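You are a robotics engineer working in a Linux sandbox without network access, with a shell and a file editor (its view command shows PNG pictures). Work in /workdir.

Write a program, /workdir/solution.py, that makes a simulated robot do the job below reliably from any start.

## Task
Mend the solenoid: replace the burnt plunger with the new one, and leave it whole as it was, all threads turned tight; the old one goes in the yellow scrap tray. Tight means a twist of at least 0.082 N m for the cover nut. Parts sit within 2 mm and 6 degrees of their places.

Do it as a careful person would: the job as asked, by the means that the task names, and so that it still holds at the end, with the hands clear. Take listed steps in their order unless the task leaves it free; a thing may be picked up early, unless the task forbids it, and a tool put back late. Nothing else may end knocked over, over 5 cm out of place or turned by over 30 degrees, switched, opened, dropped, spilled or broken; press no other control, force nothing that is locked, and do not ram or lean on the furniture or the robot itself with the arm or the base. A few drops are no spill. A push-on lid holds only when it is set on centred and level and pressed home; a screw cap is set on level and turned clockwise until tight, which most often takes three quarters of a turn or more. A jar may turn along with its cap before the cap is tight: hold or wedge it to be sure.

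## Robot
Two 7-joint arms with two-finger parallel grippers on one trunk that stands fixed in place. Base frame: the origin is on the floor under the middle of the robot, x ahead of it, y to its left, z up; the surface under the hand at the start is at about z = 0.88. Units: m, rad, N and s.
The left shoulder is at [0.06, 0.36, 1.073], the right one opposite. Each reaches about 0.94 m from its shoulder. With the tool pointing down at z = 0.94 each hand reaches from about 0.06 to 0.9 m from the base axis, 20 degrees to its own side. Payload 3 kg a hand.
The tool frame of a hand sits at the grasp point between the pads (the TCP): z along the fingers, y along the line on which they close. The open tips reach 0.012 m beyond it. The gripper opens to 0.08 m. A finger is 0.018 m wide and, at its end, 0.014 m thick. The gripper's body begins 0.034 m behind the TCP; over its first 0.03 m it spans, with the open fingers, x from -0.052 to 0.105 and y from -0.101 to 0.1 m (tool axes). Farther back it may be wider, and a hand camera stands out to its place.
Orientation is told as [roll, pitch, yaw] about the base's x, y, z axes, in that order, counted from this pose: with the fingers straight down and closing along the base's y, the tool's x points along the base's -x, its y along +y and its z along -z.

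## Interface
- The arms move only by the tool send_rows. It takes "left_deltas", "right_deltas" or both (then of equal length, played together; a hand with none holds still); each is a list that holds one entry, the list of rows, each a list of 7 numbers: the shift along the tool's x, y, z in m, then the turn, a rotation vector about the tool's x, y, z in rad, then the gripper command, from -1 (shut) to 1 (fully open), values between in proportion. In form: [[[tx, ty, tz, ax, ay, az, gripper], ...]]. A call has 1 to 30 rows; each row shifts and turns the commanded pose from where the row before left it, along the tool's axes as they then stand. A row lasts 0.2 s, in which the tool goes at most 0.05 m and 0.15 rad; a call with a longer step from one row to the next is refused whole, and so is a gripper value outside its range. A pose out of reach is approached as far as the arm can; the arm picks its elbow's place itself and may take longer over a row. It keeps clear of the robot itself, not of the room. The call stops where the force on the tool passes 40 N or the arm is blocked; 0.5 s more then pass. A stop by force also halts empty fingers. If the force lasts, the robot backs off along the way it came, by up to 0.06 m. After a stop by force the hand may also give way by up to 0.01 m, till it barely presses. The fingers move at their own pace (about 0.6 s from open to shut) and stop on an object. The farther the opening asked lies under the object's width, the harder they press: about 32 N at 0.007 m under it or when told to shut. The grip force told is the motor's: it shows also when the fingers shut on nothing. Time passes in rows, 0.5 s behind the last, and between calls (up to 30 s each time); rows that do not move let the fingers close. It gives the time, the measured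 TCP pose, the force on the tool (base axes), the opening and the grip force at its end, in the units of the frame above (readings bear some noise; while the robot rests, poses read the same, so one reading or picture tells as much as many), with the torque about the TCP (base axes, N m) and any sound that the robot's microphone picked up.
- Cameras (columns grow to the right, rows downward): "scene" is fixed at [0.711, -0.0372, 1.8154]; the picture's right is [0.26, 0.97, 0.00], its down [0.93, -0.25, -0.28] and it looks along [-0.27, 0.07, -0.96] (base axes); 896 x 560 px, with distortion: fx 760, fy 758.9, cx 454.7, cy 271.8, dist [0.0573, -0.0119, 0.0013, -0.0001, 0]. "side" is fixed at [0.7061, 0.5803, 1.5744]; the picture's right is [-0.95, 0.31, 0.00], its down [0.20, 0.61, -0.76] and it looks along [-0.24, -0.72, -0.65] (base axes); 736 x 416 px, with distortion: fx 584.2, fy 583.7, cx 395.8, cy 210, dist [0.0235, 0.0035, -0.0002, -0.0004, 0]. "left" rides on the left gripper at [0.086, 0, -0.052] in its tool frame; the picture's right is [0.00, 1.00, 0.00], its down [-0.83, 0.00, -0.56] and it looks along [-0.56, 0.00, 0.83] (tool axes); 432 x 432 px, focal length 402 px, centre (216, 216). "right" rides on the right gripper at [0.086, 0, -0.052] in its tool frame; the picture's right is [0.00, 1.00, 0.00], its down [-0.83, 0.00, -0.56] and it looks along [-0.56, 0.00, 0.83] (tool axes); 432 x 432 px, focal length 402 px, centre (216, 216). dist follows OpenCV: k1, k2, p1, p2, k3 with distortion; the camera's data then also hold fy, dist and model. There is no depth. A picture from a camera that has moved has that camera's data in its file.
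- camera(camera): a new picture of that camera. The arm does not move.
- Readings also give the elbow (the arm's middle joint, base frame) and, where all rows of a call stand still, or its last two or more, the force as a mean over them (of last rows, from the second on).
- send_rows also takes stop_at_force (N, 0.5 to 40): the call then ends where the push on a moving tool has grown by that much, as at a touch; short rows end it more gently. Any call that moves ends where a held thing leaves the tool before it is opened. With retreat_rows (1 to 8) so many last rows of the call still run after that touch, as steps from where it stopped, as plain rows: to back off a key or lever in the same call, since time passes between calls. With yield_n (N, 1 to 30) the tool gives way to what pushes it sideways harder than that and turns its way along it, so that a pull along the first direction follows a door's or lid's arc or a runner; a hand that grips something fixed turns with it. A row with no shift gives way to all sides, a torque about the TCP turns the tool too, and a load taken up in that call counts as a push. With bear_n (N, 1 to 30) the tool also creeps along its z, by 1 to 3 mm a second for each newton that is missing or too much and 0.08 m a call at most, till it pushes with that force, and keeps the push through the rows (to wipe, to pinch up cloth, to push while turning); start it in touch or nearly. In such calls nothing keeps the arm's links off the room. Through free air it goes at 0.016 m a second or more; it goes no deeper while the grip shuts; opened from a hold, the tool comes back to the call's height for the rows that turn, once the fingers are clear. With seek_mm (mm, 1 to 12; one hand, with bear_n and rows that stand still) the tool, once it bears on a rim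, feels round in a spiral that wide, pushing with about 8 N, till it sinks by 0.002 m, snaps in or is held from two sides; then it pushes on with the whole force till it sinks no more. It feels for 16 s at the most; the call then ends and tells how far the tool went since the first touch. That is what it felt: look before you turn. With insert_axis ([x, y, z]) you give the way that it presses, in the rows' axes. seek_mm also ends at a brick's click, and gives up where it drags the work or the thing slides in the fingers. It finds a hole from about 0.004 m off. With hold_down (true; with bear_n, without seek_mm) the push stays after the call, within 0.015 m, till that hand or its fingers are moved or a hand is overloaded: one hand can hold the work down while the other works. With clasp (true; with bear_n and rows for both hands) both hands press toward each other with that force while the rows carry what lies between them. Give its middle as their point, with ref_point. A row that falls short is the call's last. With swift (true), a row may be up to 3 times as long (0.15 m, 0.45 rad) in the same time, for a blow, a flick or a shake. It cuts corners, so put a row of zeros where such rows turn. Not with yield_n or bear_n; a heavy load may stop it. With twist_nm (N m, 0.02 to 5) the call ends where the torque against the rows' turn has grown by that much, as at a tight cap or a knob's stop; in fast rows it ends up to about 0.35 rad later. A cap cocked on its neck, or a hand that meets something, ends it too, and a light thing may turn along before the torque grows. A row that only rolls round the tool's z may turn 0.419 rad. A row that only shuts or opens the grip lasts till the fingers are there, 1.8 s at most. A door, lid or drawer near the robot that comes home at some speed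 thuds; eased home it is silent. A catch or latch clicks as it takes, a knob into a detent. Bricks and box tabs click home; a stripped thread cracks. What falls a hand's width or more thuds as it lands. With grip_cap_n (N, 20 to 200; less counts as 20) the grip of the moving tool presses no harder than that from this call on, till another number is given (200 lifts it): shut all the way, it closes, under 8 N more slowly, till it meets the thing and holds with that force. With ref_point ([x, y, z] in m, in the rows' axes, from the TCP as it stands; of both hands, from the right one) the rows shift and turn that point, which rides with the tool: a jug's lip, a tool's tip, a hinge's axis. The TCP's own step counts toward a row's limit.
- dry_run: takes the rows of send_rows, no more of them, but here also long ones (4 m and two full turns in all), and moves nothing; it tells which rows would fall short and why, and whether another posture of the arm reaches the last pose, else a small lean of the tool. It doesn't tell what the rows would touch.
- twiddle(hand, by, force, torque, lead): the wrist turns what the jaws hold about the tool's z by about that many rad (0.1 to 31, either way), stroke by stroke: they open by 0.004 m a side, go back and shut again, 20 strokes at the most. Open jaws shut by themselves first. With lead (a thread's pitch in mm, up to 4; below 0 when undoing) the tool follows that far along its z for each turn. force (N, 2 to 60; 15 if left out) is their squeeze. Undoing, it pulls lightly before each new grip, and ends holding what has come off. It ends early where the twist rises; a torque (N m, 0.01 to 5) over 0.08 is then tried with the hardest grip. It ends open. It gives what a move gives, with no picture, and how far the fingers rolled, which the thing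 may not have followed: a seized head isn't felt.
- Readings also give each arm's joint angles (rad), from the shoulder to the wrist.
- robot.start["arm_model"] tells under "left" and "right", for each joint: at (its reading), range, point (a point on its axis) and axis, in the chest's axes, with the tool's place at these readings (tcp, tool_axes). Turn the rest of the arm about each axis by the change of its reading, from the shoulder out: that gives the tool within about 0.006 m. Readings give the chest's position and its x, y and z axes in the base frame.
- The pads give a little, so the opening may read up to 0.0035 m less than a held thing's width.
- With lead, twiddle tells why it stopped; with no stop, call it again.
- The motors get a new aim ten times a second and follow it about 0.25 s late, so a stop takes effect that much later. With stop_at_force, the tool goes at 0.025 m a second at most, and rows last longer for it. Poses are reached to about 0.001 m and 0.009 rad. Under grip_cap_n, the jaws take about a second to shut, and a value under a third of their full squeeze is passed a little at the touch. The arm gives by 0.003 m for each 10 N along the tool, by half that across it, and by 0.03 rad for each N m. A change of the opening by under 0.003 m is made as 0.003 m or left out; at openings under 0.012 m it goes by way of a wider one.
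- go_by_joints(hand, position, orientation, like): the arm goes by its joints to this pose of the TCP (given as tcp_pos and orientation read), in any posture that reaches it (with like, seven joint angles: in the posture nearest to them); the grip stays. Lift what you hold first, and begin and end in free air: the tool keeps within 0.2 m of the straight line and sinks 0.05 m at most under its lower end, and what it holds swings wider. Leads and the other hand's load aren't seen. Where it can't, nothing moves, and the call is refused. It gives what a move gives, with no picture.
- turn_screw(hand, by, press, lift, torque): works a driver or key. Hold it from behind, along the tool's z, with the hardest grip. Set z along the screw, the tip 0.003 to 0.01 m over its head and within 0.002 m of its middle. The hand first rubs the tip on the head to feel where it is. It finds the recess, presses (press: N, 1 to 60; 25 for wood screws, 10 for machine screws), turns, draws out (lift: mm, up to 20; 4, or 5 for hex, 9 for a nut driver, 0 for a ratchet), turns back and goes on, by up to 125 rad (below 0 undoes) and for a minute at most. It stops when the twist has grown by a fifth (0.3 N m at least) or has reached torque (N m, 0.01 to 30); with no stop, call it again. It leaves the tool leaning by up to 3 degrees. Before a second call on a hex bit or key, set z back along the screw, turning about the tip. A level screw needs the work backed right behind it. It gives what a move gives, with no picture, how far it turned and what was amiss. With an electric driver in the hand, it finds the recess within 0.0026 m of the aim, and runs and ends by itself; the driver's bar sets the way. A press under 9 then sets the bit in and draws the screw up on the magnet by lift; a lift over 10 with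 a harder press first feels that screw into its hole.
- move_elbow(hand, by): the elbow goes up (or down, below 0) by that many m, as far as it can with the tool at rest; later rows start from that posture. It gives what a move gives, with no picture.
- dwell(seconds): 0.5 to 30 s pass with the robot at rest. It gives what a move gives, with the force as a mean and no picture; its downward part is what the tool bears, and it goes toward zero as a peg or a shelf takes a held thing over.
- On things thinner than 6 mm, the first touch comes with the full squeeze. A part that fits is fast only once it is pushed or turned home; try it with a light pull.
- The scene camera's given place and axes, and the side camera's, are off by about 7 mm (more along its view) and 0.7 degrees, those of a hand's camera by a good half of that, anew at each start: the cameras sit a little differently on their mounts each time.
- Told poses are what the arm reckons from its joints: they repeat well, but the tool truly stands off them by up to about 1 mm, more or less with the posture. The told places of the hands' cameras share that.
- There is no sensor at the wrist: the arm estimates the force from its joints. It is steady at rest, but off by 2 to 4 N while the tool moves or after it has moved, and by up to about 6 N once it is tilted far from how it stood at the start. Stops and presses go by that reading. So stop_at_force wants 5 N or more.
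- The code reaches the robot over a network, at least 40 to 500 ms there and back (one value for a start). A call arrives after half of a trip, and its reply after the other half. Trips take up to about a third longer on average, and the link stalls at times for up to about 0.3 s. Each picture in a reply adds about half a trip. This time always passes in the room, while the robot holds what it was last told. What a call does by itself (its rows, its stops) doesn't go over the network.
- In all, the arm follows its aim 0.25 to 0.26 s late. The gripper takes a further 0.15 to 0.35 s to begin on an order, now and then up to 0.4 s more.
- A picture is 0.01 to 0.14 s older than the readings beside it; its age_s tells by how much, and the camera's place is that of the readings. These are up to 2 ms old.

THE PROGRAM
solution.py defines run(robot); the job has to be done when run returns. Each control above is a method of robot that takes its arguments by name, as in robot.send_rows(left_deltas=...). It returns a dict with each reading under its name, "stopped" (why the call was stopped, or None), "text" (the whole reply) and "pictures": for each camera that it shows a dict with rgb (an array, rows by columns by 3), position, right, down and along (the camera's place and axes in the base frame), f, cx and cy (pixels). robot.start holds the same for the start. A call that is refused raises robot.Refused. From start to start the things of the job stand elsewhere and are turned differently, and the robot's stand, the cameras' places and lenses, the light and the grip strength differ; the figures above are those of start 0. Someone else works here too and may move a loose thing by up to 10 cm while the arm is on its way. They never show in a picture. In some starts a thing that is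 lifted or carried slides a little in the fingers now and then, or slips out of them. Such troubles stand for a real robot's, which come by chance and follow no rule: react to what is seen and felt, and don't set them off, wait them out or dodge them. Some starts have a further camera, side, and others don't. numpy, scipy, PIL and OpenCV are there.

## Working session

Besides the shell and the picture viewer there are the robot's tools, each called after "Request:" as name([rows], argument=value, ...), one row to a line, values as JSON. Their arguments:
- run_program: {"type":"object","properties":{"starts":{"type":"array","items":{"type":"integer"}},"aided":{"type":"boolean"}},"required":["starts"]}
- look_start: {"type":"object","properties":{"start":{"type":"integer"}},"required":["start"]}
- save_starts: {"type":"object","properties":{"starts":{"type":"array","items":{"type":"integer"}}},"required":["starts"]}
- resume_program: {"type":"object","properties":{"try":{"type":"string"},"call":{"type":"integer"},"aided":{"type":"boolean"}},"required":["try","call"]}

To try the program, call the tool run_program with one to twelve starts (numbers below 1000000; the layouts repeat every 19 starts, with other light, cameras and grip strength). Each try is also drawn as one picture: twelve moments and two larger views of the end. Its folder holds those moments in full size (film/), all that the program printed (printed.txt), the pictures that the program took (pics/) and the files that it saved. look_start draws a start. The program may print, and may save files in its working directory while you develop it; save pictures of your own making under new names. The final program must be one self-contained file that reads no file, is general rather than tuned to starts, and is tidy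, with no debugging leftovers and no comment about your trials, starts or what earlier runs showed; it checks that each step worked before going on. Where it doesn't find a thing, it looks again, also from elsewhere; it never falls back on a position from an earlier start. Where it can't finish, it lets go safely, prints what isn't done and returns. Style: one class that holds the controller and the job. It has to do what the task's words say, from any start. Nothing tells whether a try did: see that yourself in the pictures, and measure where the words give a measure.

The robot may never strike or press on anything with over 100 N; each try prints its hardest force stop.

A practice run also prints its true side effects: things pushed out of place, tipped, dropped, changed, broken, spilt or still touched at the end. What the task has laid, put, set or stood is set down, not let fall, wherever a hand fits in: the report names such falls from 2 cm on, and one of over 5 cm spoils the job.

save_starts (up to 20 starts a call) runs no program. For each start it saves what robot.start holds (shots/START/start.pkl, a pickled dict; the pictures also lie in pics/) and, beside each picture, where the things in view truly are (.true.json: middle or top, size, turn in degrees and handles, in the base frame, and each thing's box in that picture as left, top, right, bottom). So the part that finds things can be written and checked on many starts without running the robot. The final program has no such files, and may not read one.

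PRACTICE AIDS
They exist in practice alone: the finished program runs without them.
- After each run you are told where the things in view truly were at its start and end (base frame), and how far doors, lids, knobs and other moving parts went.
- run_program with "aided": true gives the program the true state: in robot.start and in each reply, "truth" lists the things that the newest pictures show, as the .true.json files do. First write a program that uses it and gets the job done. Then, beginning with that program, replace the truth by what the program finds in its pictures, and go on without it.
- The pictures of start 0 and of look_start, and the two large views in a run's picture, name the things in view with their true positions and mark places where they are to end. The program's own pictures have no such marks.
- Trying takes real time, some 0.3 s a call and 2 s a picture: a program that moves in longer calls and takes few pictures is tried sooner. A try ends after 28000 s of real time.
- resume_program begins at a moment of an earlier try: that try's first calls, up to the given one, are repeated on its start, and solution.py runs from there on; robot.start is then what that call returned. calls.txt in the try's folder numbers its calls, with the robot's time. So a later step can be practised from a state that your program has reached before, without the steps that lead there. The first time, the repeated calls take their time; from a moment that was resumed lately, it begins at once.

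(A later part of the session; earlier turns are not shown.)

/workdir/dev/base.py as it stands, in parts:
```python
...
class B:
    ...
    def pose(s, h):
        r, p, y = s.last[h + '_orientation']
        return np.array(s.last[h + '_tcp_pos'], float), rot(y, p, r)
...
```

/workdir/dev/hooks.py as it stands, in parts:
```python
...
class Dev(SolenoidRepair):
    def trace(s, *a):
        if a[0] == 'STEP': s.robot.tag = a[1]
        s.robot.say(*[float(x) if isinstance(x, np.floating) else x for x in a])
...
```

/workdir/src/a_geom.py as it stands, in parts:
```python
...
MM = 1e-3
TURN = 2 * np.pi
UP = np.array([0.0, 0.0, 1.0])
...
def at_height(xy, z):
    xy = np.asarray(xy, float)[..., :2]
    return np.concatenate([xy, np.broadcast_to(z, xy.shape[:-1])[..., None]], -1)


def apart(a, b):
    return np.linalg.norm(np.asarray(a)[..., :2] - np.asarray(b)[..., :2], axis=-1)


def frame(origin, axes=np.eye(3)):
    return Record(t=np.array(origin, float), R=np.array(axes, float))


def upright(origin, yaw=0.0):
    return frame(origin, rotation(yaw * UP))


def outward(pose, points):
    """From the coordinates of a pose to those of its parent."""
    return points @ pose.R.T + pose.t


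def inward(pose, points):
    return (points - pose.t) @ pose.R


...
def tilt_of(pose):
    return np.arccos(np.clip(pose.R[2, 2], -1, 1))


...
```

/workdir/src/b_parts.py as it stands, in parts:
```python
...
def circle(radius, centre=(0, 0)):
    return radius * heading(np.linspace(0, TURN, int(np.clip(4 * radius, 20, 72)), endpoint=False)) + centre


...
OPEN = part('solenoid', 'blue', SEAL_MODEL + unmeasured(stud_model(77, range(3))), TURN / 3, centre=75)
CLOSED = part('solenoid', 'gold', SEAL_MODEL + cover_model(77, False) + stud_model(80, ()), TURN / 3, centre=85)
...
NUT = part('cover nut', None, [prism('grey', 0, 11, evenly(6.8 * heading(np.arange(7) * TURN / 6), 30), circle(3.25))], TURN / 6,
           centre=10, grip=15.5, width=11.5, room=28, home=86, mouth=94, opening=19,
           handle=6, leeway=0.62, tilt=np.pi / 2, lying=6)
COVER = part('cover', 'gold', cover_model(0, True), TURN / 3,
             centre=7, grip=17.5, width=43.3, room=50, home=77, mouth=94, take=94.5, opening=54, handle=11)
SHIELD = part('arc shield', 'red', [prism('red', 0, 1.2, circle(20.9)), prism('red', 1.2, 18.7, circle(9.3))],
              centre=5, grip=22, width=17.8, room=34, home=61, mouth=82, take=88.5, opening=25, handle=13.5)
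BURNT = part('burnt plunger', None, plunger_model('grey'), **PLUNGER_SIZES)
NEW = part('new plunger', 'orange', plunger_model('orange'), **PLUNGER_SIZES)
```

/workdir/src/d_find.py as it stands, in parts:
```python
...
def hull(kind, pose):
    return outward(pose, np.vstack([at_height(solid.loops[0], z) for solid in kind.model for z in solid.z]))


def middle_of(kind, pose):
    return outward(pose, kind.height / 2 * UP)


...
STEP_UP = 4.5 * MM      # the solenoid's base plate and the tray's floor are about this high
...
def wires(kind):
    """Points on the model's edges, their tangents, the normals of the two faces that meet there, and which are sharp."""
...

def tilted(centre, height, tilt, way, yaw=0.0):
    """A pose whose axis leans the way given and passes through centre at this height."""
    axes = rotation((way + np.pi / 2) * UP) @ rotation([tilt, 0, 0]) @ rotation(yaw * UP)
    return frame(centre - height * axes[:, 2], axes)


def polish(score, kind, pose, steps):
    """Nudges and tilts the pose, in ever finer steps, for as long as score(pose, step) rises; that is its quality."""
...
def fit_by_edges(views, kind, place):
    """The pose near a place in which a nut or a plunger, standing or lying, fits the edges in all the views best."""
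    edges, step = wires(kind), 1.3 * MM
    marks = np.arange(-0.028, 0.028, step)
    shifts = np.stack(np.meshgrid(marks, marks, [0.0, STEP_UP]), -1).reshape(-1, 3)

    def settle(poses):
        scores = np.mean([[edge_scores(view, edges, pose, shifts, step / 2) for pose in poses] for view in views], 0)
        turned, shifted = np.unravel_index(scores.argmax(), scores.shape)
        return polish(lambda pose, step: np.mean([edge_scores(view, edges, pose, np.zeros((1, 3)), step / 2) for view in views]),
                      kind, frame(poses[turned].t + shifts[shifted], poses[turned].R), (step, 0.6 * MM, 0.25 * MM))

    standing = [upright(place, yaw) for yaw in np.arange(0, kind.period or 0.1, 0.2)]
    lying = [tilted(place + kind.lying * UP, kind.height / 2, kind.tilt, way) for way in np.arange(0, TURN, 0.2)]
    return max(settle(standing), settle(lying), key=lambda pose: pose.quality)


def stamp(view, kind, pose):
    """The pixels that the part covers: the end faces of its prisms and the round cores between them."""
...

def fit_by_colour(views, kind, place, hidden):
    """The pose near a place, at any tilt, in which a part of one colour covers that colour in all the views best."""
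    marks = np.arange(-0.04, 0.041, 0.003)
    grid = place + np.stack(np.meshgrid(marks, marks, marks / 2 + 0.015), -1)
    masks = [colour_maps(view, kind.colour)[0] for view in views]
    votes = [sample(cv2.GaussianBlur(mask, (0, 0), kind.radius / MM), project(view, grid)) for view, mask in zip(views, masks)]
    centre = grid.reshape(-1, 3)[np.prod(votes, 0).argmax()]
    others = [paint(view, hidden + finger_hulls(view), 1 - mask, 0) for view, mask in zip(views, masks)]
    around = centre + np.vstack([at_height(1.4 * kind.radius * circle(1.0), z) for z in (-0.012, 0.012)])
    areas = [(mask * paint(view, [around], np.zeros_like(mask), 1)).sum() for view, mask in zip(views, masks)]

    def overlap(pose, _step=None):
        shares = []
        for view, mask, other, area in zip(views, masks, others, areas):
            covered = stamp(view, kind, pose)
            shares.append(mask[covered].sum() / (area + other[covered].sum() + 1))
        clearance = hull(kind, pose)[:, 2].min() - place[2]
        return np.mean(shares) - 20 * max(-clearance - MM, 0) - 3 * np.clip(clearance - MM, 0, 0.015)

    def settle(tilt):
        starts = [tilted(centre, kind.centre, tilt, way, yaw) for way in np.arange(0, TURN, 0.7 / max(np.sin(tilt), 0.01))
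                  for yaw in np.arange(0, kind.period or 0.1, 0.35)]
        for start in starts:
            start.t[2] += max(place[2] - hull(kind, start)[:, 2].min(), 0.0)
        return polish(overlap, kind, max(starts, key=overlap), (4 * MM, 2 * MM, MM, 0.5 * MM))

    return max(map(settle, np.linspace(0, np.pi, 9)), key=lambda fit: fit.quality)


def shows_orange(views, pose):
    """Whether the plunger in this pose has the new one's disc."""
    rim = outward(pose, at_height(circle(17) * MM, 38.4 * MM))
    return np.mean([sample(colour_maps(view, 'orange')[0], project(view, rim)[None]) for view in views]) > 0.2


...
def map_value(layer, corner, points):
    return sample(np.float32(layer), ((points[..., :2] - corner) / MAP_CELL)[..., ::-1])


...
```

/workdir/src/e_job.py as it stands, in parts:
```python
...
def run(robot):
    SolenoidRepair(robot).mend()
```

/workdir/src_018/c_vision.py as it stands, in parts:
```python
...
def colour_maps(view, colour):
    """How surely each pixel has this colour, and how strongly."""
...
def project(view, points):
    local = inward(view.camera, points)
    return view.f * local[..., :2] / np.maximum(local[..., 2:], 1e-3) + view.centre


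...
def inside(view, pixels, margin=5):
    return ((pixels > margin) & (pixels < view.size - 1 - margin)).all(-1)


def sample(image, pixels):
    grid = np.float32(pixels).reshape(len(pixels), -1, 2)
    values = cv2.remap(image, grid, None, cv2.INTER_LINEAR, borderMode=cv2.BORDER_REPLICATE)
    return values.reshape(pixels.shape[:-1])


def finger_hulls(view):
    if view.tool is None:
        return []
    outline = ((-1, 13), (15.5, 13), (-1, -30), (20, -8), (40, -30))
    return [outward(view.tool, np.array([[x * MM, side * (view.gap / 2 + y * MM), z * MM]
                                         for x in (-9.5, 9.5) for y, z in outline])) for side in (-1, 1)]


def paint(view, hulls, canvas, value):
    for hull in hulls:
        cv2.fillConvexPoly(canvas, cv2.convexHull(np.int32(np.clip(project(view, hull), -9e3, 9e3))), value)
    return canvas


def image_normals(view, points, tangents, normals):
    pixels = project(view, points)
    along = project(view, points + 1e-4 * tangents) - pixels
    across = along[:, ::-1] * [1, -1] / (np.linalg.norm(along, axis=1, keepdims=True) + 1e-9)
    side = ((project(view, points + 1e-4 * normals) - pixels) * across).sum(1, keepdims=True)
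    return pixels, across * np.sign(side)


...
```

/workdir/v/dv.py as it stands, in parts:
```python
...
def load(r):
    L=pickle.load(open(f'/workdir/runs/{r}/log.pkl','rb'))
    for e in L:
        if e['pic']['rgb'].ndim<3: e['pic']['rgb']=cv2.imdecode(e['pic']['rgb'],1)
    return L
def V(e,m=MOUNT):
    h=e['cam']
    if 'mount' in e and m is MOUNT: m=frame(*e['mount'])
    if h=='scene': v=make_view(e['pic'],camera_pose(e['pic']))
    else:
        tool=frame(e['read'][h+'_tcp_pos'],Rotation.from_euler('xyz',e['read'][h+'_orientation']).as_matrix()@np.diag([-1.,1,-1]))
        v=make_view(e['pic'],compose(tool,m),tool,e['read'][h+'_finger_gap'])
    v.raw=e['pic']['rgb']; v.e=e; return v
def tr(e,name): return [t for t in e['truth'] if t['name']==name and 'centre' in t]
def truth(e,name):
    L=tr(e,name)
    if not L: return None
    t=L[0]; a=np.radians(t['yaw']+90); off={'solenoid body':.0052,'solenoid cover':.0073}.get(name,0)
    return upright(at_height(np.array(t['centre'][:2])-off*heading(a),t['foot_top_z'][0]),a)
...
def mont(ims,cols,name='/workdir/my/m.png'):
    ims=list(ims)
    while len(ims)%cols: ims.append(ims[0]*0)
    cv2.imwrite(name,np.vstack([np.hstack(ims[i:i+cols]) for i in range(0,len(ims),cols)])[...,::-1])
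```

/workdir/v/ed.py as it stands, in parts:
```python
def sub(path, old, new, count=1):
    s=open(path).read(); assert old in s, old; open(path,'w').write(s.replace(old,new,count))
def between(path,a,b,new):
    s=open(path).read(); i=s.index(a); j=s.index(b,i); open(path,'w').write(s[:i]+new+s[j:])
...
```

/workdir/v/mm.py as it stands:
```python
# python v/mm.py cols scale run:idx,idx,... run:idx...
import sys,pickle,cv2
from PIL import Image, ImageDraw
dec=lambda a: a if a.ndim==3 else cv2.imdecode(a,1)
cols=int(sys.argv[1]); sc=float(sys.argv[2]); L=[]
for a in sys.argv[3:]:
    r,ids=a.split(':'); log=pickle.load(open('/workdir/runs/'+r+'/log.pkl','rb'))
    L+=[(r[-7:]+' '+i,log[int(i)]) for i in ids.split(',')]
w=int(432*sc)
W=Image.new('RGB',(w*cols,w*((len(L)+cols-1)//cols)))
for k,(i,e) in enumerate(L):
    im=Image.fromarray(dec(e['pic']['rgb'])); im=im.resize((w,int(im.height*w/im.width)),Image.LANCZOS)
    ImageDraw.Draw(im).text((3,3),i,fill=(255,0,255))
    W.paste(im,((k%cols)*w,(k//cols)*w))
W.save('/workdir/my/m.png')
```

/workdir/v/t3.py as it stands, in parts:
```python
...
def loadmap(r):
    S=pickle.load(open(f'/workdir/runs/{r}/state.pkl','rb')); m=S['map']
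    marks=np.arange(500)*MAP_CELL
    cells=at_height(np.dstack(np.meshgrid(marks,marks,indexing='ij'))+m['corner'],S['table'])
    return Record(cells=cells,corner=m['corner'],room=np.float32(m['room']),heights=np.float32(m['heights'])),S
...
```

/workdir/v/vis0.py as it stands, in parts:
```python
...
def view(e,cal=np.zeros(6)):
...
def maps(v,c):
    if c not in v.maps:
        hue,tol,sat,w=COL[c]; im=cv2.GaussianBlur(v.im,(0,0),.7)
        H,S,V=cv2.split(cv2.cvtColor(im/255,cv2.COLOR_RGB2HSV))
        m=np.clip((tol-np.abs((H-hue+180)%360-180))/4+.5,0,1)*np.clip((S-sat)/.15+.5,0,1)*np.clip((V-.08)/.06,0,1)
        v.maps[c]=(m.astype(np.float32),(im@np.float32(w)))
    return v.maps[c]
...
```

View /workdir/my/m.png

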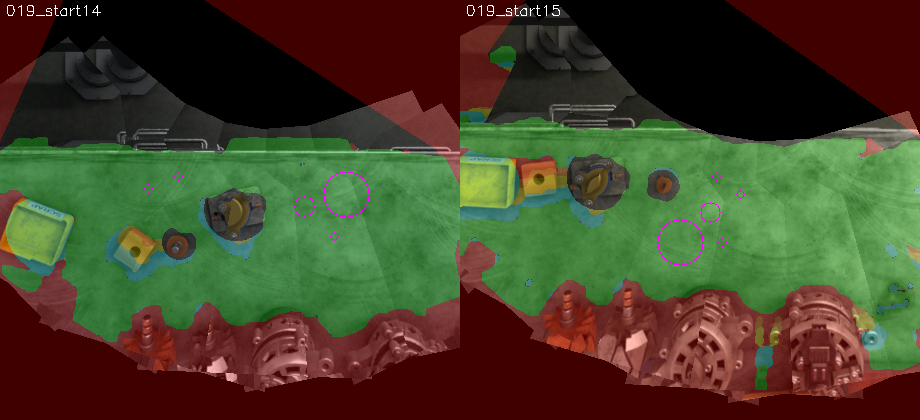

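```bash
cd /workdir
cat > v/cases.py <<'E'
# collects examine triples with truth
exec(open('/workdir/v/t3.py').read().split("if __name__")[0])
import re,glob
NAMES={'cover nut':'cover nut','cover':'solenoid cover','arc shield':'arc shield','new plunger':'new plunger','burnt plunger':'burnt plunger'}
for r in sys.argv[1:]:
    txt=open(f'/workdir/runs/{r}/trace.txt').read()
    if 'examine' not in txt: continue
    L=load(r); M,S=loadmap(r); kind=None; out=[]
    for l in txt.split('\n'):
        if 'SEARCH' in l: kind=l.split('SEARCH ')[1].strip()
        m=re.match(r'\s*\d+ c\d+ p(\d+) examine \[(.*?)\] \[(.*?)\] (\S+) (\S+) (\w+)',l)
        if not m: continue
        p=int(m[1]); es=L[p-2:p+1]
        ts=[t for e in es for t in (e['truth'] or []) if 'centre' in t and t['name']==NAMES[kind]]
        sol=[truth(e,'solenoid body') for e in L[:p+1] if e['truth'] and tr(e,'solenoid body')][-1]
        tray=[truth(e,'yellow scrap tray') for e in L[:p+1] if e['truth'] and tr(e,'yellow scrap tray')][-1]
        out.append(dict(run=r,p=p,kind=kind,place=np.array(m[2].split(),float),old=(np.array(m[3].split(),float),float(m[4]),float(m[5]),m[6]),es=es,truth=ts,sol=sol,tray=tray,table=S['table']))
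    for c in out:
        for e in c['es']:
            if e['pic']['rgb'].ndim==3: e['pic']['rgb']=cv2.imencode('.png',e['pic']['rgb'])[1]
    pickle.dump(out,open(f'/workdir/v/cases_{r}.pkl','wb')); print(r,len(out),{c['kind'] for c in out})
E
python v/cases.py $(ls runs | grep -E "^01[89]"); python - <<'E'
import pickle
L=pickle.load(open('/workdir/runs/019_start0/log.pkl','rb'))
print({t['name'] for e in L for t in e['truth'] or []})
E
```

```text
018_start5 0 set()
019_start0 15 {'cover', 'new plunger', 'arc shield', 'burnt plunger'}
019_start1 2 {'cover nut', 'arc shield'}
019_start11 4 {'cover nut', 'arc shield'}
019_start12 19 {'cover nut', 'arc shield', 'cover'}
019_start13 8 {'arc shield', 'new plunger', 'cover nut'}
019_start14 9 {'cover', 'arc shield'}
019_start15 17 {'arc shield', 'burnt plunger'}
019_start5 6 {'cover', 'arc shield', 'burnt plunger'}
019_start8 15 {'cover nut', 'arc shield'}
{'bright rotor', 'arc shield', 'lower right drawer', 'blue shop rag', 'pulley-up alternator', 'vice jaw', 'solenoid cover', 'wooden plunger block', 'cover seal', 'upper right drawer', 'vice handle', 'solenoid body', 'ribbed pulley', 'wire brush', 'burnt plunger', 'yellow scrap tray', 'shaft nut', 'rusty rotor', 'new plunger', 'cover nut'}
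```

```bash
cd /workdir; cat > v/bench.py <<'E'
exec(open('/workdir/v/t3.py').read().split("if __name__")[0])
import glob,time
KINDS={'cover nut':NUT,'cover':COVER,'arc shield':SHIELD,'new plunger':NEW,'burnt plunger':BURNT}
def cases(pat='*',kinds=None):
    for f in sorted(glob.glob(f'/workdir/v/cases_{pat}.pkl')):
        cs=pickle.load(open(f,'rb'))
        if not cs: continue
        M,S=loadmap(cs[0]['run'])
        for c in cs:
            if kinds and c['kind'] not in kinds: continue
            c=Record(**c); c.map=M; c.K=KINDS[c.kind]; c.sol.t[2]=c.table; c.tray.t[2]=c.table
            c.place[2]=c.table+(.08 if c.place[2]>.93 else 0)
            c.tag=f'{c.run[2:3]}_{c.run[9:]}:{c.p}'
            def views(c=c):
                for e in c.es:
                    if e['pic']['rgb'].ndim<3: e['pic']['rgb']=cv2.imdecode(e['pic']['rgb'],1)
                return [V(e) for e in c.es]
            c.views=views
            yield c
def err(c,mid):
    if not c.truth: return 999,None
    t=min(c.truth,key=lambda t:np.linalg.norm(np.array(t['centre'])-mid)); return round(np.linalg.norm(np.array(t['centre'])-mid)*1e3),t['tilt']
E
python - <<'E'
exec(open('v/bench.py').read())
for c in cases(kinds=['new plunger','burnt plunger','cover nut']):
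    mid=c.old[0]/1e3
    print(c.tag,c.kind[:5],'q',round(c.old[2],2),c.old[3],'tilt',round(np.degrees(c.old[1])),'err',err(c,mid),'place-truth',err(c,c.place+.015*UP)[0],'h',map_value(c.map.heights,c.map.corner,mid[None,None])[0,0].round(2),'dsol',round(apart(mid,c.sol.t)*1e3))
E
```

```text
9_0:72 burnt q 0.27 True tilt 80 err (27, 76) place-truth 39 h 0.03 dsol 220
9_0:75 burnt q 0.4 True tilt 75 err (1, 76) place-truth 33 h 0.03 dsol 223
9_0:78 burnt q 0.31 True tilt 73 err (2, 76) place-truth 18 h 0.03 dsol 237
9_0:82 burnt q 0.41 True tilt 3 err (1, 0) place-truth 16 h 0.0 dsol 172
9_0:94 new p q 0.26 True tilt 72 err (89, 75) place-truth 114 h 0.09 dsol 124
9_0:98 new p q 0.26 True tilt 70 err (91, 75) place-truth 114 h 0.09 dsol 128
9_0:102 new p q 0.24 True tilt 71 err (93, 75) place-truth 114 h 0.09 dsol 131
9_0:106 new p q 0.25 True tilt 69 err (91, 75) place-truth 114 h 0.09 dsol 129
9_0:110 new p q 0.24 True tilt 72 err (91, 75) place-truth 114 h 0.09 dsol 134
9_0:114 new p q 0.24 True tilt 70 err (91, 75) place-truth 114 h 0.09 dsol 133
9_0:118 new p q 0.23 True tilt 71 err (93, 75) place-truth 114 h 0.09 dsol 132
9_1:29 cover q 0.5 True tilt 5 err (1, 0) place-truth 18 h 0.0 dsol 144
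9_11:46 cover q 0.16 False tilt 90 err (63, 90) place-truth 44 h 0.0 dsol 241
9_11:50 cover q 0.4 True tilt 90 err (1, 90) place-truth 10 h 0.0 dsol 179
9_12:28 cover q 0.51 True tilt 5 err (1, 0) place-truth 14 h 0.0 dsol 115
9_13:69 new p q 0.4 True tilt 1 err (1, 0) place-truth 18 h 0.0 dsol 261
9_13:74 new p q 0.39 True tilt 0 err (1, 0) place-truth 16 h 0.0 dsol 108
9_13:100 cover q 0.34 True tilt 90 err (1, 90) place-truth 29 h 0.0 dsol 27
9_13:103 cover q 0.35 True tilt 85 err (1, 90) place-truth 28 h 0.0 dsol 27
9_13:106 cover q 0.33 True tilt 85 err (0, 90) place-truth 28 h 0.0 dsol 28
9_13:109 cover q 0.34 True tilt 88 err (1, 90) place-truth 26 h 0.0 dsol 27
9_13:112 cover q 0.34 True tilt 88 err (1, 90) place-truth 26 h 0.0 dsol 27
9_15:60 burnt q 0.18 False tilt 72 err (999, None) place-truth 999 h 0.2 dsol 149
9_15:64 burnt q 0.18 False tilt 76 err (287, 75) place-truth 312 h 0.2 dsol 156
9_15:67 burnt q 0.29 False tilt 73 err (6, 75) place-truth 20 h 0.15 dsol 265
9_15:72 burnt q 0.29 False tilt 70 err (4, 75) place-truth 29 h 0.16 dsol 266
9_15:75 burnt q 0.2 False tilt 82 err (999, None) place-truth 999 h 0.0 dsol 158
9_15:80 burnt q 0.18 False tilt 76 err (286, 75) place-truth 299 h 0.03 dsol 96
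9_15:83 burnt q 0.1 False tilt 75 err (999, None) place-truth 999 h 0.0 dsol 240
9_15:87 burnt q 0.11 False tilt 72 err (999, None) place-truth 999 h 0.0 dsol 247
9_15:90 burnt q 0.06 False tilt 5 err (999, None) place-truth 999 h 0.0 dsol 281
9_15:100 burnt q 0.28 True tilt 84 err (244, 75) place-truth 264 h 0.02 dsol 63
9_15:103 burnt q 0.28 True tilt 84 err (245, 75) place-truth 242 h 0.05 dsol 64
9_15:106 burnt q 0.24 True tilt 77 err (249, 75) place-truth 242 h 0.09 dsol 65
9_15:109 burnt q 0.25 True tilt 76 err (256, 75) place-truth 252 h 0.07 dsol 66
9_15:112 burnt q 0.24 True tilt 78 err (243, 75) place-truth 252 h 0.0 dsol 64
9_15:115 burnt q 0.24 True tilt 76 err (251, 75) place-truth 242 h 0.01 dsol 64
9_15:118 burnt q 0.29 True tilt 79 err (245, 75) place-truth 252 h 0.0 dsol 63
9_5:59 burnt q 0.26 True tilt 59 err (101, 75) place-truth 70 h 0.0 dsol 181
9_5:62 burnt q 0.19 False tilt 72 err (116, 75) place-truth 99 h 0.0 dsol 193
9_5:66 burnt q 0.34 True tilt 78 err (3, 75) place-truth 7 h 0.0 dsol 100
9_5:70 burnt q 0.46 True tilt 1 err (0, 0) place-truth 17 h 0.0 dsol 320
9_8:48 cover q 0.48 True tilt 0 err (1, 0) place-truth 27 h 0.0 dsol 115
```

```bash
cd /workdir; cat >> v/bench.py <<'E'
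def show(v,kind,pose,w=150,sc=2,at=None):
    im=cv2.resize(v.raw,None,fx=sc,fy=sc,interpolation=cv2.INTER_CUBIC)
    p,t,a,b,sharp=wires(kind); fr=[((inward(pose,v.camera.t)-p)*n).sum(1)>0 for n in (a,b)]
    for u in project(v,outward(pose,p[np.where(sharp,fr[0]|fr[1],fr[0]!=fr[1])])): cv2.circle(im,tuple(np.int32((u+.5)*sc)),1,(255,0,255),-1)
    c=np.int32(project(v,middle_of(kind,pose) if at is None else at)*sc); im=np.pad(im,((w,w),(w,w),(0,0))); c=np.clip(c,0,432*sc-1)
    return im[c[1]:c[1]+2*w,c[0]:c[0]+2*w].copy()
E
python - <<'E'
exec(open('v/bench.py').read())
ims=[]
for c in cases(kinds=['new plunger','burnt plunger']):
    if c.tag in ('9_0:72','9_5:59','9_15:67','9_5:66'):
        vs=c.views(); t=time.time(); f=fit_by_edges(vs,c.K,c.place); print(c.tag,f.quality,time.time()-t, np.mean([sample(colour_maps(view, 'orange')[0], project(view, outward(f, at_height(circle(17) * MM, 38.4 * MM)))[None]) for view in vs]))
        ims+=[show(v,c.K,f,w=115,sc=1) for v in vs]
mont(ims,6)
E
```

```text
9_0:72 0.266804797569897 5.457691192626953 0.0
9_15:67 0.3130109501902368 5.01091194152832 0.2370247
9_5:59 0.24288206268409293 4.9982686042785645 0.0
9_5:66 0.3293746302465356 4.932628631591797 2.2730466e-05
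```

View /workdir/my/m.png

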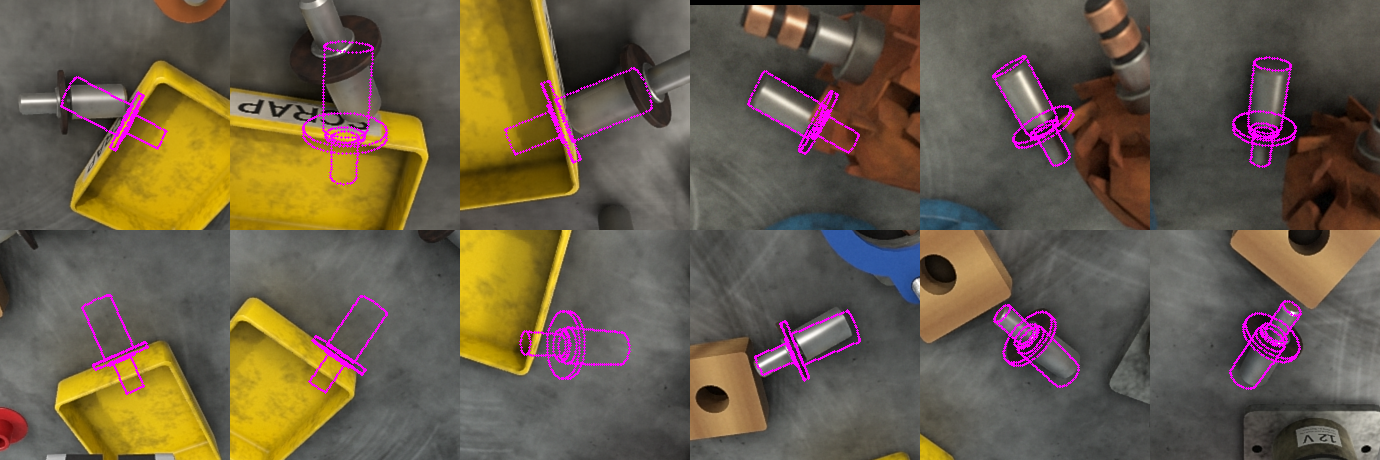

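```bash
cd /workdir; cat > v/b2.py <<'E'
exec(open('v/bench.py').read())
MODE=sys.argv[1]
def wires(kind):
    rows = []
    for number, solid in enumerate(kind.model):
        if solid.z[1]-solid.z[0]<1.15*MM: continue
        for hole, loop in enumerate(solid.loops):
            along = at_height(np.roll(loop, -1, 0) - loop, 0.0)
            along /= np.linalg.norm(along, axis=1, keepdims=True)
            side, up = np.cross(along, UP), np.tile(UP, (len(loop), 1))
            for z, end in zip(solid.z, (-up, up)):
                rows.append(np.c_[at_height((loop + np.roll(loop, -1, 0)) / 2, z), along, end, end / 2 if hole else side, np.full(len(loop),2*number+hole*4)])
            for z in [] if hole or solid.z[1]-solid.z[0]<5*MM else np.arange(solid.z[0] + 0.6 * MM, solid.z[1], 1.4 * MM):
                rows.append(np.c_[at_height(loop, z), up, side, np.roll(side, 1, 0), np.full(len(loop),2*number+1)])
    rows=np.vstack(rows); points, tangents, first, second = np.split(rows[:,:12], 4, axis=1)
    return points, tangents, first, second, (first * second).sum(1) < 0.7, rows[:,12]
def edge_scores(view, edges, pose, shifts, blur):
    points, tangents, first, second, sharp, groups = edges
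    front = [((inward(pose, view.camera.t) - points) * normals).sum(1) > 0 for normals in (first, second)]
    shown = np.where(sharp, front[0] | front[1], front[0] != front[1])
    points, tangents = outward(pose, points[shown]), tangents[shown] @ pose.R.T
    pixels, across = image_normals(view, points, tangents, np.cross(tangents, points - view.camera.t))
    middle = points.mean(0)
    if blur not in view.maps:
        shade = cv2.GaussianBlur(np.log(view.image[..., 2] + 15), (0, 0), blur * view.f / np.linalg.norm(middle - view.camera.t))
        view.maps[blur] = np.float32(np.gradient(shade))
    spots = pixels + (project(view, middle + shifts) - project(view, middle))[:, None]
    down, right = (sample(slope, spots) for slope in view.maps[blur])
    steep, along = np.abs(right * across[:, 0] + down * across[:, 1]), np.abs(right * across[:, 1] - down * across[:, 0])
    s=(steep - along) / (steep + along + 0.01)
    g=groups[shown]; W=np.float32(g[:,None]==np.unique(g)); per=s@(W/W.sum(0))
    if MODE=='mean': return per.mean(1)
    if MODE=='soft': return -np.log(np.exp(-5*per).mean(1))/5
def fit_by_edges(views, kind, place):
    edges, step = wires(kind), 1.3 * MM
    marks = np.arange(-1,1,step/(0.025+kind.height/4))*(0.025+kind.height/4)
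    shifts = np.stack(np.meshgrid(marks, marks, [0.0, STEP_UP]), -1).reshape(-1, 3)
    def settle(poses):
        scores = np.mean([[edge_scores(view, edges, pose, shifts, step / 2) for pose in poses] for view in views], 0)
        turned, shifted = np.unravel_index(scores.argmax(), scores.shape)
        return polish(lambda pose, step: np.mean([edge_scores(view, edges, pose, np.zeros((1, 3)), step / 2) for view in views]),
                      kind, frame(poses[turned].t + shifts[shifted], poses[turned].R), (step, 0.6 * MM, 0.25 * MM))
    standing = [upright(place, yaw) for yaw in np.arange(0, kind.period or 0.1, 0.2)]
    lying = [tilted(place + kind.lying * UP, kind.height / 2, kind.tilt, way) for way in np.arange(0, TURN, 0.2)]
    return max(settle(standing), settle(lying), key=lambda pose: pose.quality)
skip={'9_0:98','9_0:106','9_0:110','9_0:118','9_13:103','9_13:109','9_13:112','9_15:83','9_15:90','9_15:112','9_15:115','9_15:87'}
out=[]
for c in cases(kinds=['new plunger','burnt plunger','cover nut']):
    if c.tag in skip: continue
    f=fit_by_edges(c.views(),c.K,c.place); e=err(c,middle_of(c.K,f))
    out.append((e[0]<12,c.kind[:3],round(f.quality,2),c.tag,round(np.degrees(tilt_of(f))),*e))
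for ok in (True,False): print(MODE,ok,[o[1:] if ok else o[1:4] for o in sorted(out) if o[0]==ok])
E
(python v/b2.py mean > my/o1.txt & python v/b2.py soft > my/o2.txt; wait); cat my/o1.txt my/o2.txt | sed 's/np.float[0-9]*//g'
```

```text
mean True [('bur', (0.29), '9_5:66', 77, 3, 75), ('bur', (0.3), '9_0:72', 76, 2, 76), ('bur', (0.31), '9_0:75', 76, 2, 76), ('bur', (0.31), '9_15:72', 72, 4, 75), ('bur', (0.32), '9_0:78', 76, 2, 76), ('bur', (0.32), '9_15:67', 76, 2, 75), ('bur', (0.35), '9_0:82', 1, 2, 0), ('bur', (0.39), '9_5:70', 0, 1, 0), ('cov', (0.34), '9_13:100', 96, 0, 90), ('cov', (0.37), '9_13:106', 81, 1, 90), ('cov', (0.42), '9_11:50', 91, 1, 90), ('cov', (0.52), '9_1:29', 7, 1, 0), ('cov', (0.52), '9_8:48', 3, 1, 0), ('cov', (0.53), '9_12:28', 2, 1, 0), ('new', (0.35), '9_13:69', 0, 2, 0), ('new', (0.39), '9_13:74', 0, 2, 0)]
mean False [('bur', (0.1), '9_5:59'), ('bur', (0.12), '9_15:75'), ('bur', (0.16), '9_15:60'), ('bur', (0.16), '9_15:64'), ('bur', (0.16), '9_15:80'), ('bur', (0.17), '9_5:62'), ('bur', (0.18), '9_15:100'), ('bur', (0.2), '9_15:109'), ('bur', (0.21), '9_15:118'), ('bur', (0.23), '9_15:103'), ('bur', (0.23), '9_15:106'), ('cov', (0.17), '9_11:46'), ('new', (0.16), '9_0:94'), ('new', (0.17), '9_0:114'), ('new', (0.18), '9_0:102')]
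soft True [('bur', (0.21), '9_0:72', 75, 3, 76), ('bur', (0.21), '9_0:75', 76, 2, 76), ('bur', (0.21), '9_15:72', 73, 1, 75), ('bur', (0.23), '9_0:78', 76, 1, 76), ('bur', (0.26), '9_0:82', 1, 2, 0), ('bur', (0.26), '9_15:67', 75, 2, 75), ('bur', (0.27), '9_5:66', 82, 5, 75), ('bur', (0.29), '9_5:70', 0, 1, 0), ('cov', (0.29), '9_13:100', 84, 0, 90), ('cov', (0.33), '9_13:106', 100, 1, 90), ('cov', (0.37), '9_11:50', 92, 1, 90), ('cov', (0.42), '9_8:48', 9, 2, 0), ('cov', (0.44), '9_12:28', 9, 1, 0), ('cov', (0.44), '9_1:29', 7, 1, 0), ('new', (0.28), '9_13:74', 0, 2, 0), ('new', (0.3), '9_13:69', 0, 1, 0)]
soft False [('bur', (0.06), '9_15:75'), ('bur', (0.08), '9_5:59'), ('bur', (0.08), '9_5:62'), ('bur', (0.13), '9_15:60'), ('bur', (0.13), '9_15:64'), ('bur', (0.13), '9_15:80'), ('bur', (0.14), '9_15:100'), ('bur', (0.14), '9_15:109'), ('bur', (0.15), '9_15:103'), ('bur', (0.16), '9_15:118'), ('bur', (0.19), '9_15:106'), ('cov', (0.16), '9_11:46'), ('new', (0.1), '9_0:102'), ('new', (0.11), '9_0:114'), ('new', (0.11), '9_0:94')]
```

```bash
cd /workdir; cp -r src src_019; cat v/ed.py; python - <<'E'
exec(open('v/ed.py').read())
between(D,'def wires(kind):','def tilted(', '''def wires(kind):
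    """Points on the model's edges, their tangents, the normals of the two faces that meet there, and their groups.

    The rims of each prism make one group and its sides another, so that one long edge in a picture counts for little.
    """
    rows = []
    for number, solid in enumerate(solid for solid in kind.model if solid.colour != 'steel'):
        for hole, loop in enumerate(solid.loops):
            along = at_height(np.roll(loop, -1, 0) - loop, 0.0)
            along /= np.linalg.norm(along, axis=1, keepdims=True)
            side, up, group = np.cross(along, UP), np.tile(UP, (len(loop), 1)), np.full(len(loop), 3 * number)
            for z, end in zip(solid.z, (-up, up)):
                middles = at_height((loop + np.roll(loop, -1, 0)) / 2, z)
                rows.append(np.c_[middles, along, end, end / 2 if hole else side, group + min(hole, 1)])
            for z in [] if hole or np.ptp(solid.z) < 5 * MM else np.arange(solid.z[0] + 0.6 * MM, solid.z[1], 1.4 * MM):
                rows.append(np.c_[at_height(loop, z), up, side, np.roll(side, 1, 0), group + 2])
    return np.split(np.vstack(rows), [3, 6, 9, 12], axis=1)


def edge_scores(view, edges, pose, blur, shifts=np.zeros((1, 3))):
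    """How well the picture's edges run along the model's, for each shift of the pose."""
    points, tangents, first, second, groups = edges
    front = [((inward(pose, view.camera.t) - points) * normals).sum(1) > 0 for normals in (first, second)]
    shown = np.where((first * second).sum(1) < 0.7, front[0] | front[1], front[0] != front[1])
    points, tangents = outward(pose, points[shown]), tangents[shown] @ pose.R.T
    pixels, across = image_normals(view, points, tangents, np.cross(tangents, points - view.camera.t))
    middle = points.mean(0)
    if blur not in view.maps:
        shade = cv2.GaussianBlur(np.log(view.image[..., 2] + 15), (0, 0), blur * view.f / np.linalg.norm(middle - view.camera.t))
        view.maps[blur] = np.float32(np.gradient(shade))
    spots = pixels + (project(view, middle + shifts) - project(view, middle))[:, None]
    down, right = (sample(slope, spots) for slope in view.maps[blur])
    steep, along = np.abs(right * across[:, 0] + down * across[:, 1]), np.abs(right * across[:, 1] - down * across[:, 0])
    members = groups[shown] == np.unique(groups[shown])
    return (steep - along) / (steep + along + 0.01) @ (members / members.sum(0)).mean(1)


''')
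sub(D,'''    marks = np.arange(-0.028, 0.028, step)
''','''    marks = np.arange(-0.025 - kind.height / 4, 0.025 + kind.height / 4, step)
''')
sub(D,"edge_scores(view, edges, pose, shifts, step / 2)","edge_scores(view, edges, pose, step / 2, shifts)")
sub(D,"edge_scores(view, edges, pose, np.zeros((1, 3)), step / 2)","edge_scores(view, edges, pose, step / 2)")
between(D,'def fit_by_colour(','def shows_orange(', '''def fit_by_colour(views, kind, place, solenoid, table):
    """The pose near a place, at any tilt, in which a part of one colour covers that colour in all the views best."""
    marks = np.arange(-0.06, 0.061, 0.003)
    grid = (at_height(place, table + 0.06) + np.stack(np.meshgrid(marks, marks, marks), -1)).reshape(-1, 3)
    grid = grid[(grid[:, 2] < table + 0.035) | (apart(grid, solenoid.t) < 0.05)]
    masks = [colour_maps(view, kind.colour)[0] for view in views]
    votes = np.prod([sample(cv2.GaussianBlur(mask, (0, 0), kind.radius / MM), project(view, grid)[:, None])[:, 0]
                     * inside(view, project(view, grid)) for view, mask in zip(views, masks)], 0)
    centre = grid[votes.argmax()]
    others = [paint(view, [hull(OPEN, solenoid), *finger_hulls(view)], 1 - mask, 0) for view, mask in zip(views, masks)]
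    around = centre + np.vstack([at_height(1.4 * kind.radius * circle(1.0), z) for z in (-0.012, 0.012)])
    masks = [mask * paint(view, [around], np.zeros_like(mask), 1) for view, mask in zip(views, masks)]

    def overlap(pose, _step=None):
        shares = []
        for view, mask, other in zip(views, masks, others):
            covered = stamp(view, kind, pose)
            shares.append(mask[covered].sum() / (mask.sum() + other[covered].sum() + 1))
        clearance = hull(kind, pose)[:, 2].min() - table
        return np.mean(shares) - 20 * max(-clearance - MM, 0) - 3 * np.clip(clearance - MM, 0, 0.015) * (clearance < 0.04)

    def settle(tilt):
        starts = [tilted(centre, kind.centre, tilt, way, yaw) for way in np.arange(0, TURN, 0.7 / max(np.sin(tilt), 0.01))
                  for yaw in np.arange(0, kind.period or 0.1, 0.35)]
        for start in starts:
            start.t[2] += max(table - hull(kind, start)[:, 2].min(), 0.0)
        return polish(overlap, kind, max(starts, key=overlap), (4 * MM, 2 * MM, MM, 0.5 * MM))

    edges = wires(kind)
    fits = [settle(tilt) for tilt in np.linspace(0, np.pi, 9)]
    for fit in fits: fit.edge = np.mean([edge_scores(view, edges, fit, 0.6 * MM) for view in views])  # dev
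    global FITS; FITS = fits  # dev
    return max(fits, key=lambda fit: fit.quality + 0.2 * np.mean([edge_scores(view, edges, fit, 0.6 * MM) for view in views]))


''')
E
cat > v/b3.py <<'E'
exec(open('v/bench.py').read())
part_=int(sys.argv[1]); n=0
for c in cases(kinds=['cover','arc shield']):
    if c.old[2]==0 and c.tag!='9_8:59' or c.tag in ('9_14:86','9_14:91','9_14:96','9_14:101','9_14:106'): continue
    n+=1
    if n%2!=part_: continue
    t=time.time(); f=fit_by_colour(c.views(),c.K,c.place,c.sol,c.table); e=err(c,middle_of(c.K,f))
    alt={round(np.degrees(tilt_of(g))/10)*10:(round(float(g.quality),2),round(float(g.edge),2)) for g in sorted(FITS,key=lambda g:g.quality)[-7:]}
    print(c.tag,c.kind[:3],round(f.quality,2),round(np.degrees(tilt_of(f))),e,round(time.time()-t),alt)
E
(python v/b3.py 0 > my/o1.txt 2>&1 & python v/b3.py 1 > my/o2.txt 2>&1; wait); cat my/o1.txt my/o2.txt | sed 's/np.float[0-9]*//g'
```

```text
def sub(path, old, new, count=1):
    s=open(path).read(); assert old in s, old; open(path,'w').write(s.replace(old,new,count))
def between(path,a,b,new):
    s=open(path).read(); i=s.index(a); j=s.index(b,i); open(path,'w').write(s[:i]+new+s[j:])
A,B,C,D,J=['/workdir/src/'+n+'.py' for n in ('a_geom','b_parts','c_vision','d_find','e_job')]
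Traceback (most recent call last):
  File "/workdir/v/b3.py", line 7, in <module>
    t=time.time(); f=fit_by_colour(c.views(),c.K,c.place,c.sol,c.table); e=err(c,middle_of(c.K,f))
                     ~~~~~~~~~~~~~^^^^^^^^^^^^^^^^^^^^^^^^^^^^^^^^^^^^^
  File "<string>", line 233, in fit_by_colour
  File "<string>", line 58, in sample
cv2.error: OpenCV(4.12.0) /io/opencv/modules/imgproc/src/imgwarp.cpp:1713: error: (-215:Assertion failed) dst.cols < SHRT_MAX && dst.rows < SHRT_MAX && src.cols < SHRT_MAX && src.rows < SHRT_MAX in function 'remap'

9_0:52 cov 0.96 1 (8, 0) 3 {130: (0.62, 0.22), 150: (0.64, 0.26), 40: (0.65, 0.16), 180: (0.74, 0.28), 0: (0.96, 0.56)}
Traceback (most recent call last):
  File "/workdir/v/b3.py", line 7, in <module>
    t=time.time(); f=fit_by_colour(c.views(),c.K,c.place,c.sol,c.table); e=err(c,middle_of(c.K,f))
                     ~~~~~~~~~~~~~^^^^^^^^^^^^^^^^^^^^^^^^^^^^^^^^^^^^^
  File "<string>", line 233, in fit_by_colour
  File "<string>", line 58, in sample
cv2.error: OpenCV(4.12.0) /io/opencv/modules/imgproc/src/imgwarp.cpp:1713: error: (-215:Assertion failed) dst.cols < SHRT_MAX && dst.rows < SHRT_MAX && src.cols < SHRT_MAX && src.rows < SHRT_MAX in function 'remap'
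```

```bash
cd /workdir; python - <<'E'
exec(open('v/ed.py').read())
between(D,"    grid = (at_height(place, table + 0.06)","    others = [paint(view, [hull(OPEN",'''    grid = at_height(place, table + 0.06) + np.stack(np.meshgrid(marks, marks, marks), -1)
    masks = [colour_maps(view, kind.colour)[0] for view in views]
    votes = 1.0 * ((grid[..., 2] < table + 0.035) | (apart(grid, solenoid.t) < 0.05))
    for view, mask in zip(views, masks):
        votes *= sample(cv2.GaussianBlur(mask, (0, 0), kind.radius / MM), project(view, grid)) * inside(view, project(view, grid))
    centre = grid.reshape(-1, 3)[votes.argmax()]
''')
E
(python v/b3.py 0 > my/o1.txt 2>&1 & python v/b3.py 1 > my/o2.txt 2>&1; wait); cat my/o1.txt my/o2.txt | sed 's/np.float[0-9]*//g'
```

```text
9_0:58 arc 0.99 130 (7, 53) 2 {130: (0.99, 0.06), 10: (0.99, 0.04), 150: (0.99, 0.08), 20: (0.99, 0.04), 50: (0.99, 0.02)}
9_0:66 arc 0.99 16 (8, 54) 2 {150: (0.99, 0.05), 160: (0.99, 0.05), 30: (0.99, 0.06), 20: (0.99, 0.07)}
9_11:59 arc 0.96 1 (1, 0) 2 {180: (0.6, 0.19), 120: (0.61, 0.23), 0: (0.96, 0.55)}
9_12:54 cov 0.96 180 (7, 180) 4 {0: (0.91, 0.25), 180: (0.96, 0.28)}
9_14:50 cov 0.96 1 (7, 0) 3 {130: (0.59, 0.17), 170: (0.72, 0.21), 180: (0.74, 0.24), 0: (0.96, 0.46)}
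9_14:81 cov 0.96 1 (8, 0) 3 {130: (0.59, 0.17), 170: (0.72, 0.25), 180: (0.74, 0.23), 20: (0.78, 0.3), 0: (0.96, 0.47)}
9_15:55 arc 0.94 29 (2, 28) 2 {180: (0.79, 0.15), 140: (0.8, 0.22), 30: (0.94, 0.46)}
9_5:88 arc 0.95 1 (1, 0) 2 {120: (0.69, 0.21), 180: (0.69, 0.3), 20: (0.82, 0.34), 0: (0.96, 0.5)}
9_0:52 cov 0.96 1 (8, 0) 3 {130: (0.62, 0.22), 150: (0.64, 0.26), 40: (0.65, 0.16), 180: (0.74, 0.28), 0: (0.96, 0.56)}
9_0:62 arc 0.98 145 (9, 54) 1 {150: (0.98, 0.09), 40: (0.98, 0.06), 160: (0.98, 0.04), 60: (0.98, 0.09), 140: (0.98, 0.1), 20: (0.99, 0.06)}
9_1:56 arc 0.99 18 (7, 52) 2 {80: (0.93, 0.22), 20: (0.99, 0.19), 170: (0.99, 0.19), 160: (0.99, 0.17)}
9_11:81 arc 0.96 1 (1, 0) 2 {120: (0.61, 0.2), 0: (0.96, 0.51)}
9_13:55 arc 0.98 2 (1, 0) 2 {160: (0.95, 0.34), 170: (0.95, 0.34), 10: (0.95, 0.33), 0: (0.98, 0.45)}
9_14:56 arc 0.96 1 (1, 0) 2 {120: (0.62, 0.19), 180: (0.64, 0.22), 0: (0.96, 0.53)}
9_14:111 cov 0.96 1 (7, 0) 3 {130: (0.59, 0.17), 170: (0.67, 0.24), 180: (0.73, 0.21), 0: (0.96, 0.45)}
9_5:51 cov 0.93 180 (7, 180) 4 {0: (0.89, 0.25), 180: (0.93, 0.25)}
9_8:59 arc 0.0 158 (999, None) 1 {50: (0.0, -0.02), 70: (0.0, -0.02), 90: (0.0, -0.02), 110: (0.0, 0.02), 140: (0.0, 0.01), 160: (0.0, 0.04), 180: (0.0, 0.04)}
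```

```bash
cd /workdir; python - <<'E'
exec(open('v/ed.py').read())
sub(D,'''    others = [paint(view, [hull(OPEN, solenoid), *finger_hulls(view)], 1 - mask, 0) for view, mask in zip(views, masks)]
''','''    is_low = centre[2] < table + 0.035
    others = [paint(view, is_low * [hull(OPEN, solenoid)] + finger_hulls(view), 1 - mask, 0) for view, mask in zip(views, masks)]
''')
sub(D,"is_low * [hull(OPEN, solenoid)] + finger_hulls(view), 1 - mask, 0)","hidden + finger_hulls(view), 1 - mask, 0)")
sub(D,'''    is_low = centre[2] < table + 0.035
''','''    hidden = [hull(OPEN, solenoid)] if centre[2] < table + 0.035 else []
''')
sub(D,"3 * np.clip(clearance - MM, 0, 0.015) * (clearance < 0.04)","5 * np.clip(clearance - MM, 0, 0.015) * bool(hidden)")
E
sed -i "s/    n+=1/    if c.tag[:4] not in ('9_0:','9_1:','9_13','9_5:','9_15'): continue\n    n+=1/" v/b3.py
(python v/b3.py 0 > my/o1.txt 2>&1 & python v/b3.py 1 > my/o2.txt 2>&1; wait); cat my/o1.txt my/o2.txt | sed 's/np.float[0-9]*//g'
```

```text
9_0:58 arc 0.88 54 (1, 53) 2 {150: (0.68, 0.14), 30: (0.7, 0.17), 50: (0.88, 0.3)}
9_0:66 arc 0.83 54 (2, 54) 2 {110: (0.57, 0.08), 120: (0.58, 0.07), 150: (0.64, 0.08), 30: (0.64, 0.13), 20: (0.67, 0.13), 60: (0.83, 0.25), 50: (0.83, 0.25)}
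9_13:55 arc 0.95 2 (2, 0) 2 {40: (0.82, 0.11), 60: (0.84, 0.11), 170: (0.9, 0.34), 180: (0.9, 0.35), 0: (0.95, 0.46)}
9_5:51 cov 0.93 180 (7, 180) 5 {10: (0.87, 0.2), 180: (0.93, 0.26)}
9_0:52 cov 0.96 1 (8, 0) 3 {130: (0.62, 0.22), 150: (0.64, 0.26), 40: (0.65, 0.16), 180: (0.74, 0.28), 0: (0.96, 0.56)}
9_0:62 arc 0.86 54 (1, 54) 1 {160: (0.68, 0.15), 20: (0.69, 0.07), 100: (0.7, 0.03), 50: (0.86, 0.29), 60: (0.86, 0.24)}
9_1:56 arc 0.82 51 (1, 52) 2 {150: (0.66, 0.09), 70: (0.76, 0.26), 50: (0.82, 0.45)}
9_15:55 arc 0.94 29 (2, 28) 2 {140: (0.8, 0.22), 30: (0.94, 0.46)}
9_5:88 arc 0.95 1 (1, 0) 2 {120: (0.69, 0.21), 180: (0.69, 0.3), 20: (0.82, 0.34), 0: (0.96, 0.5)}
```

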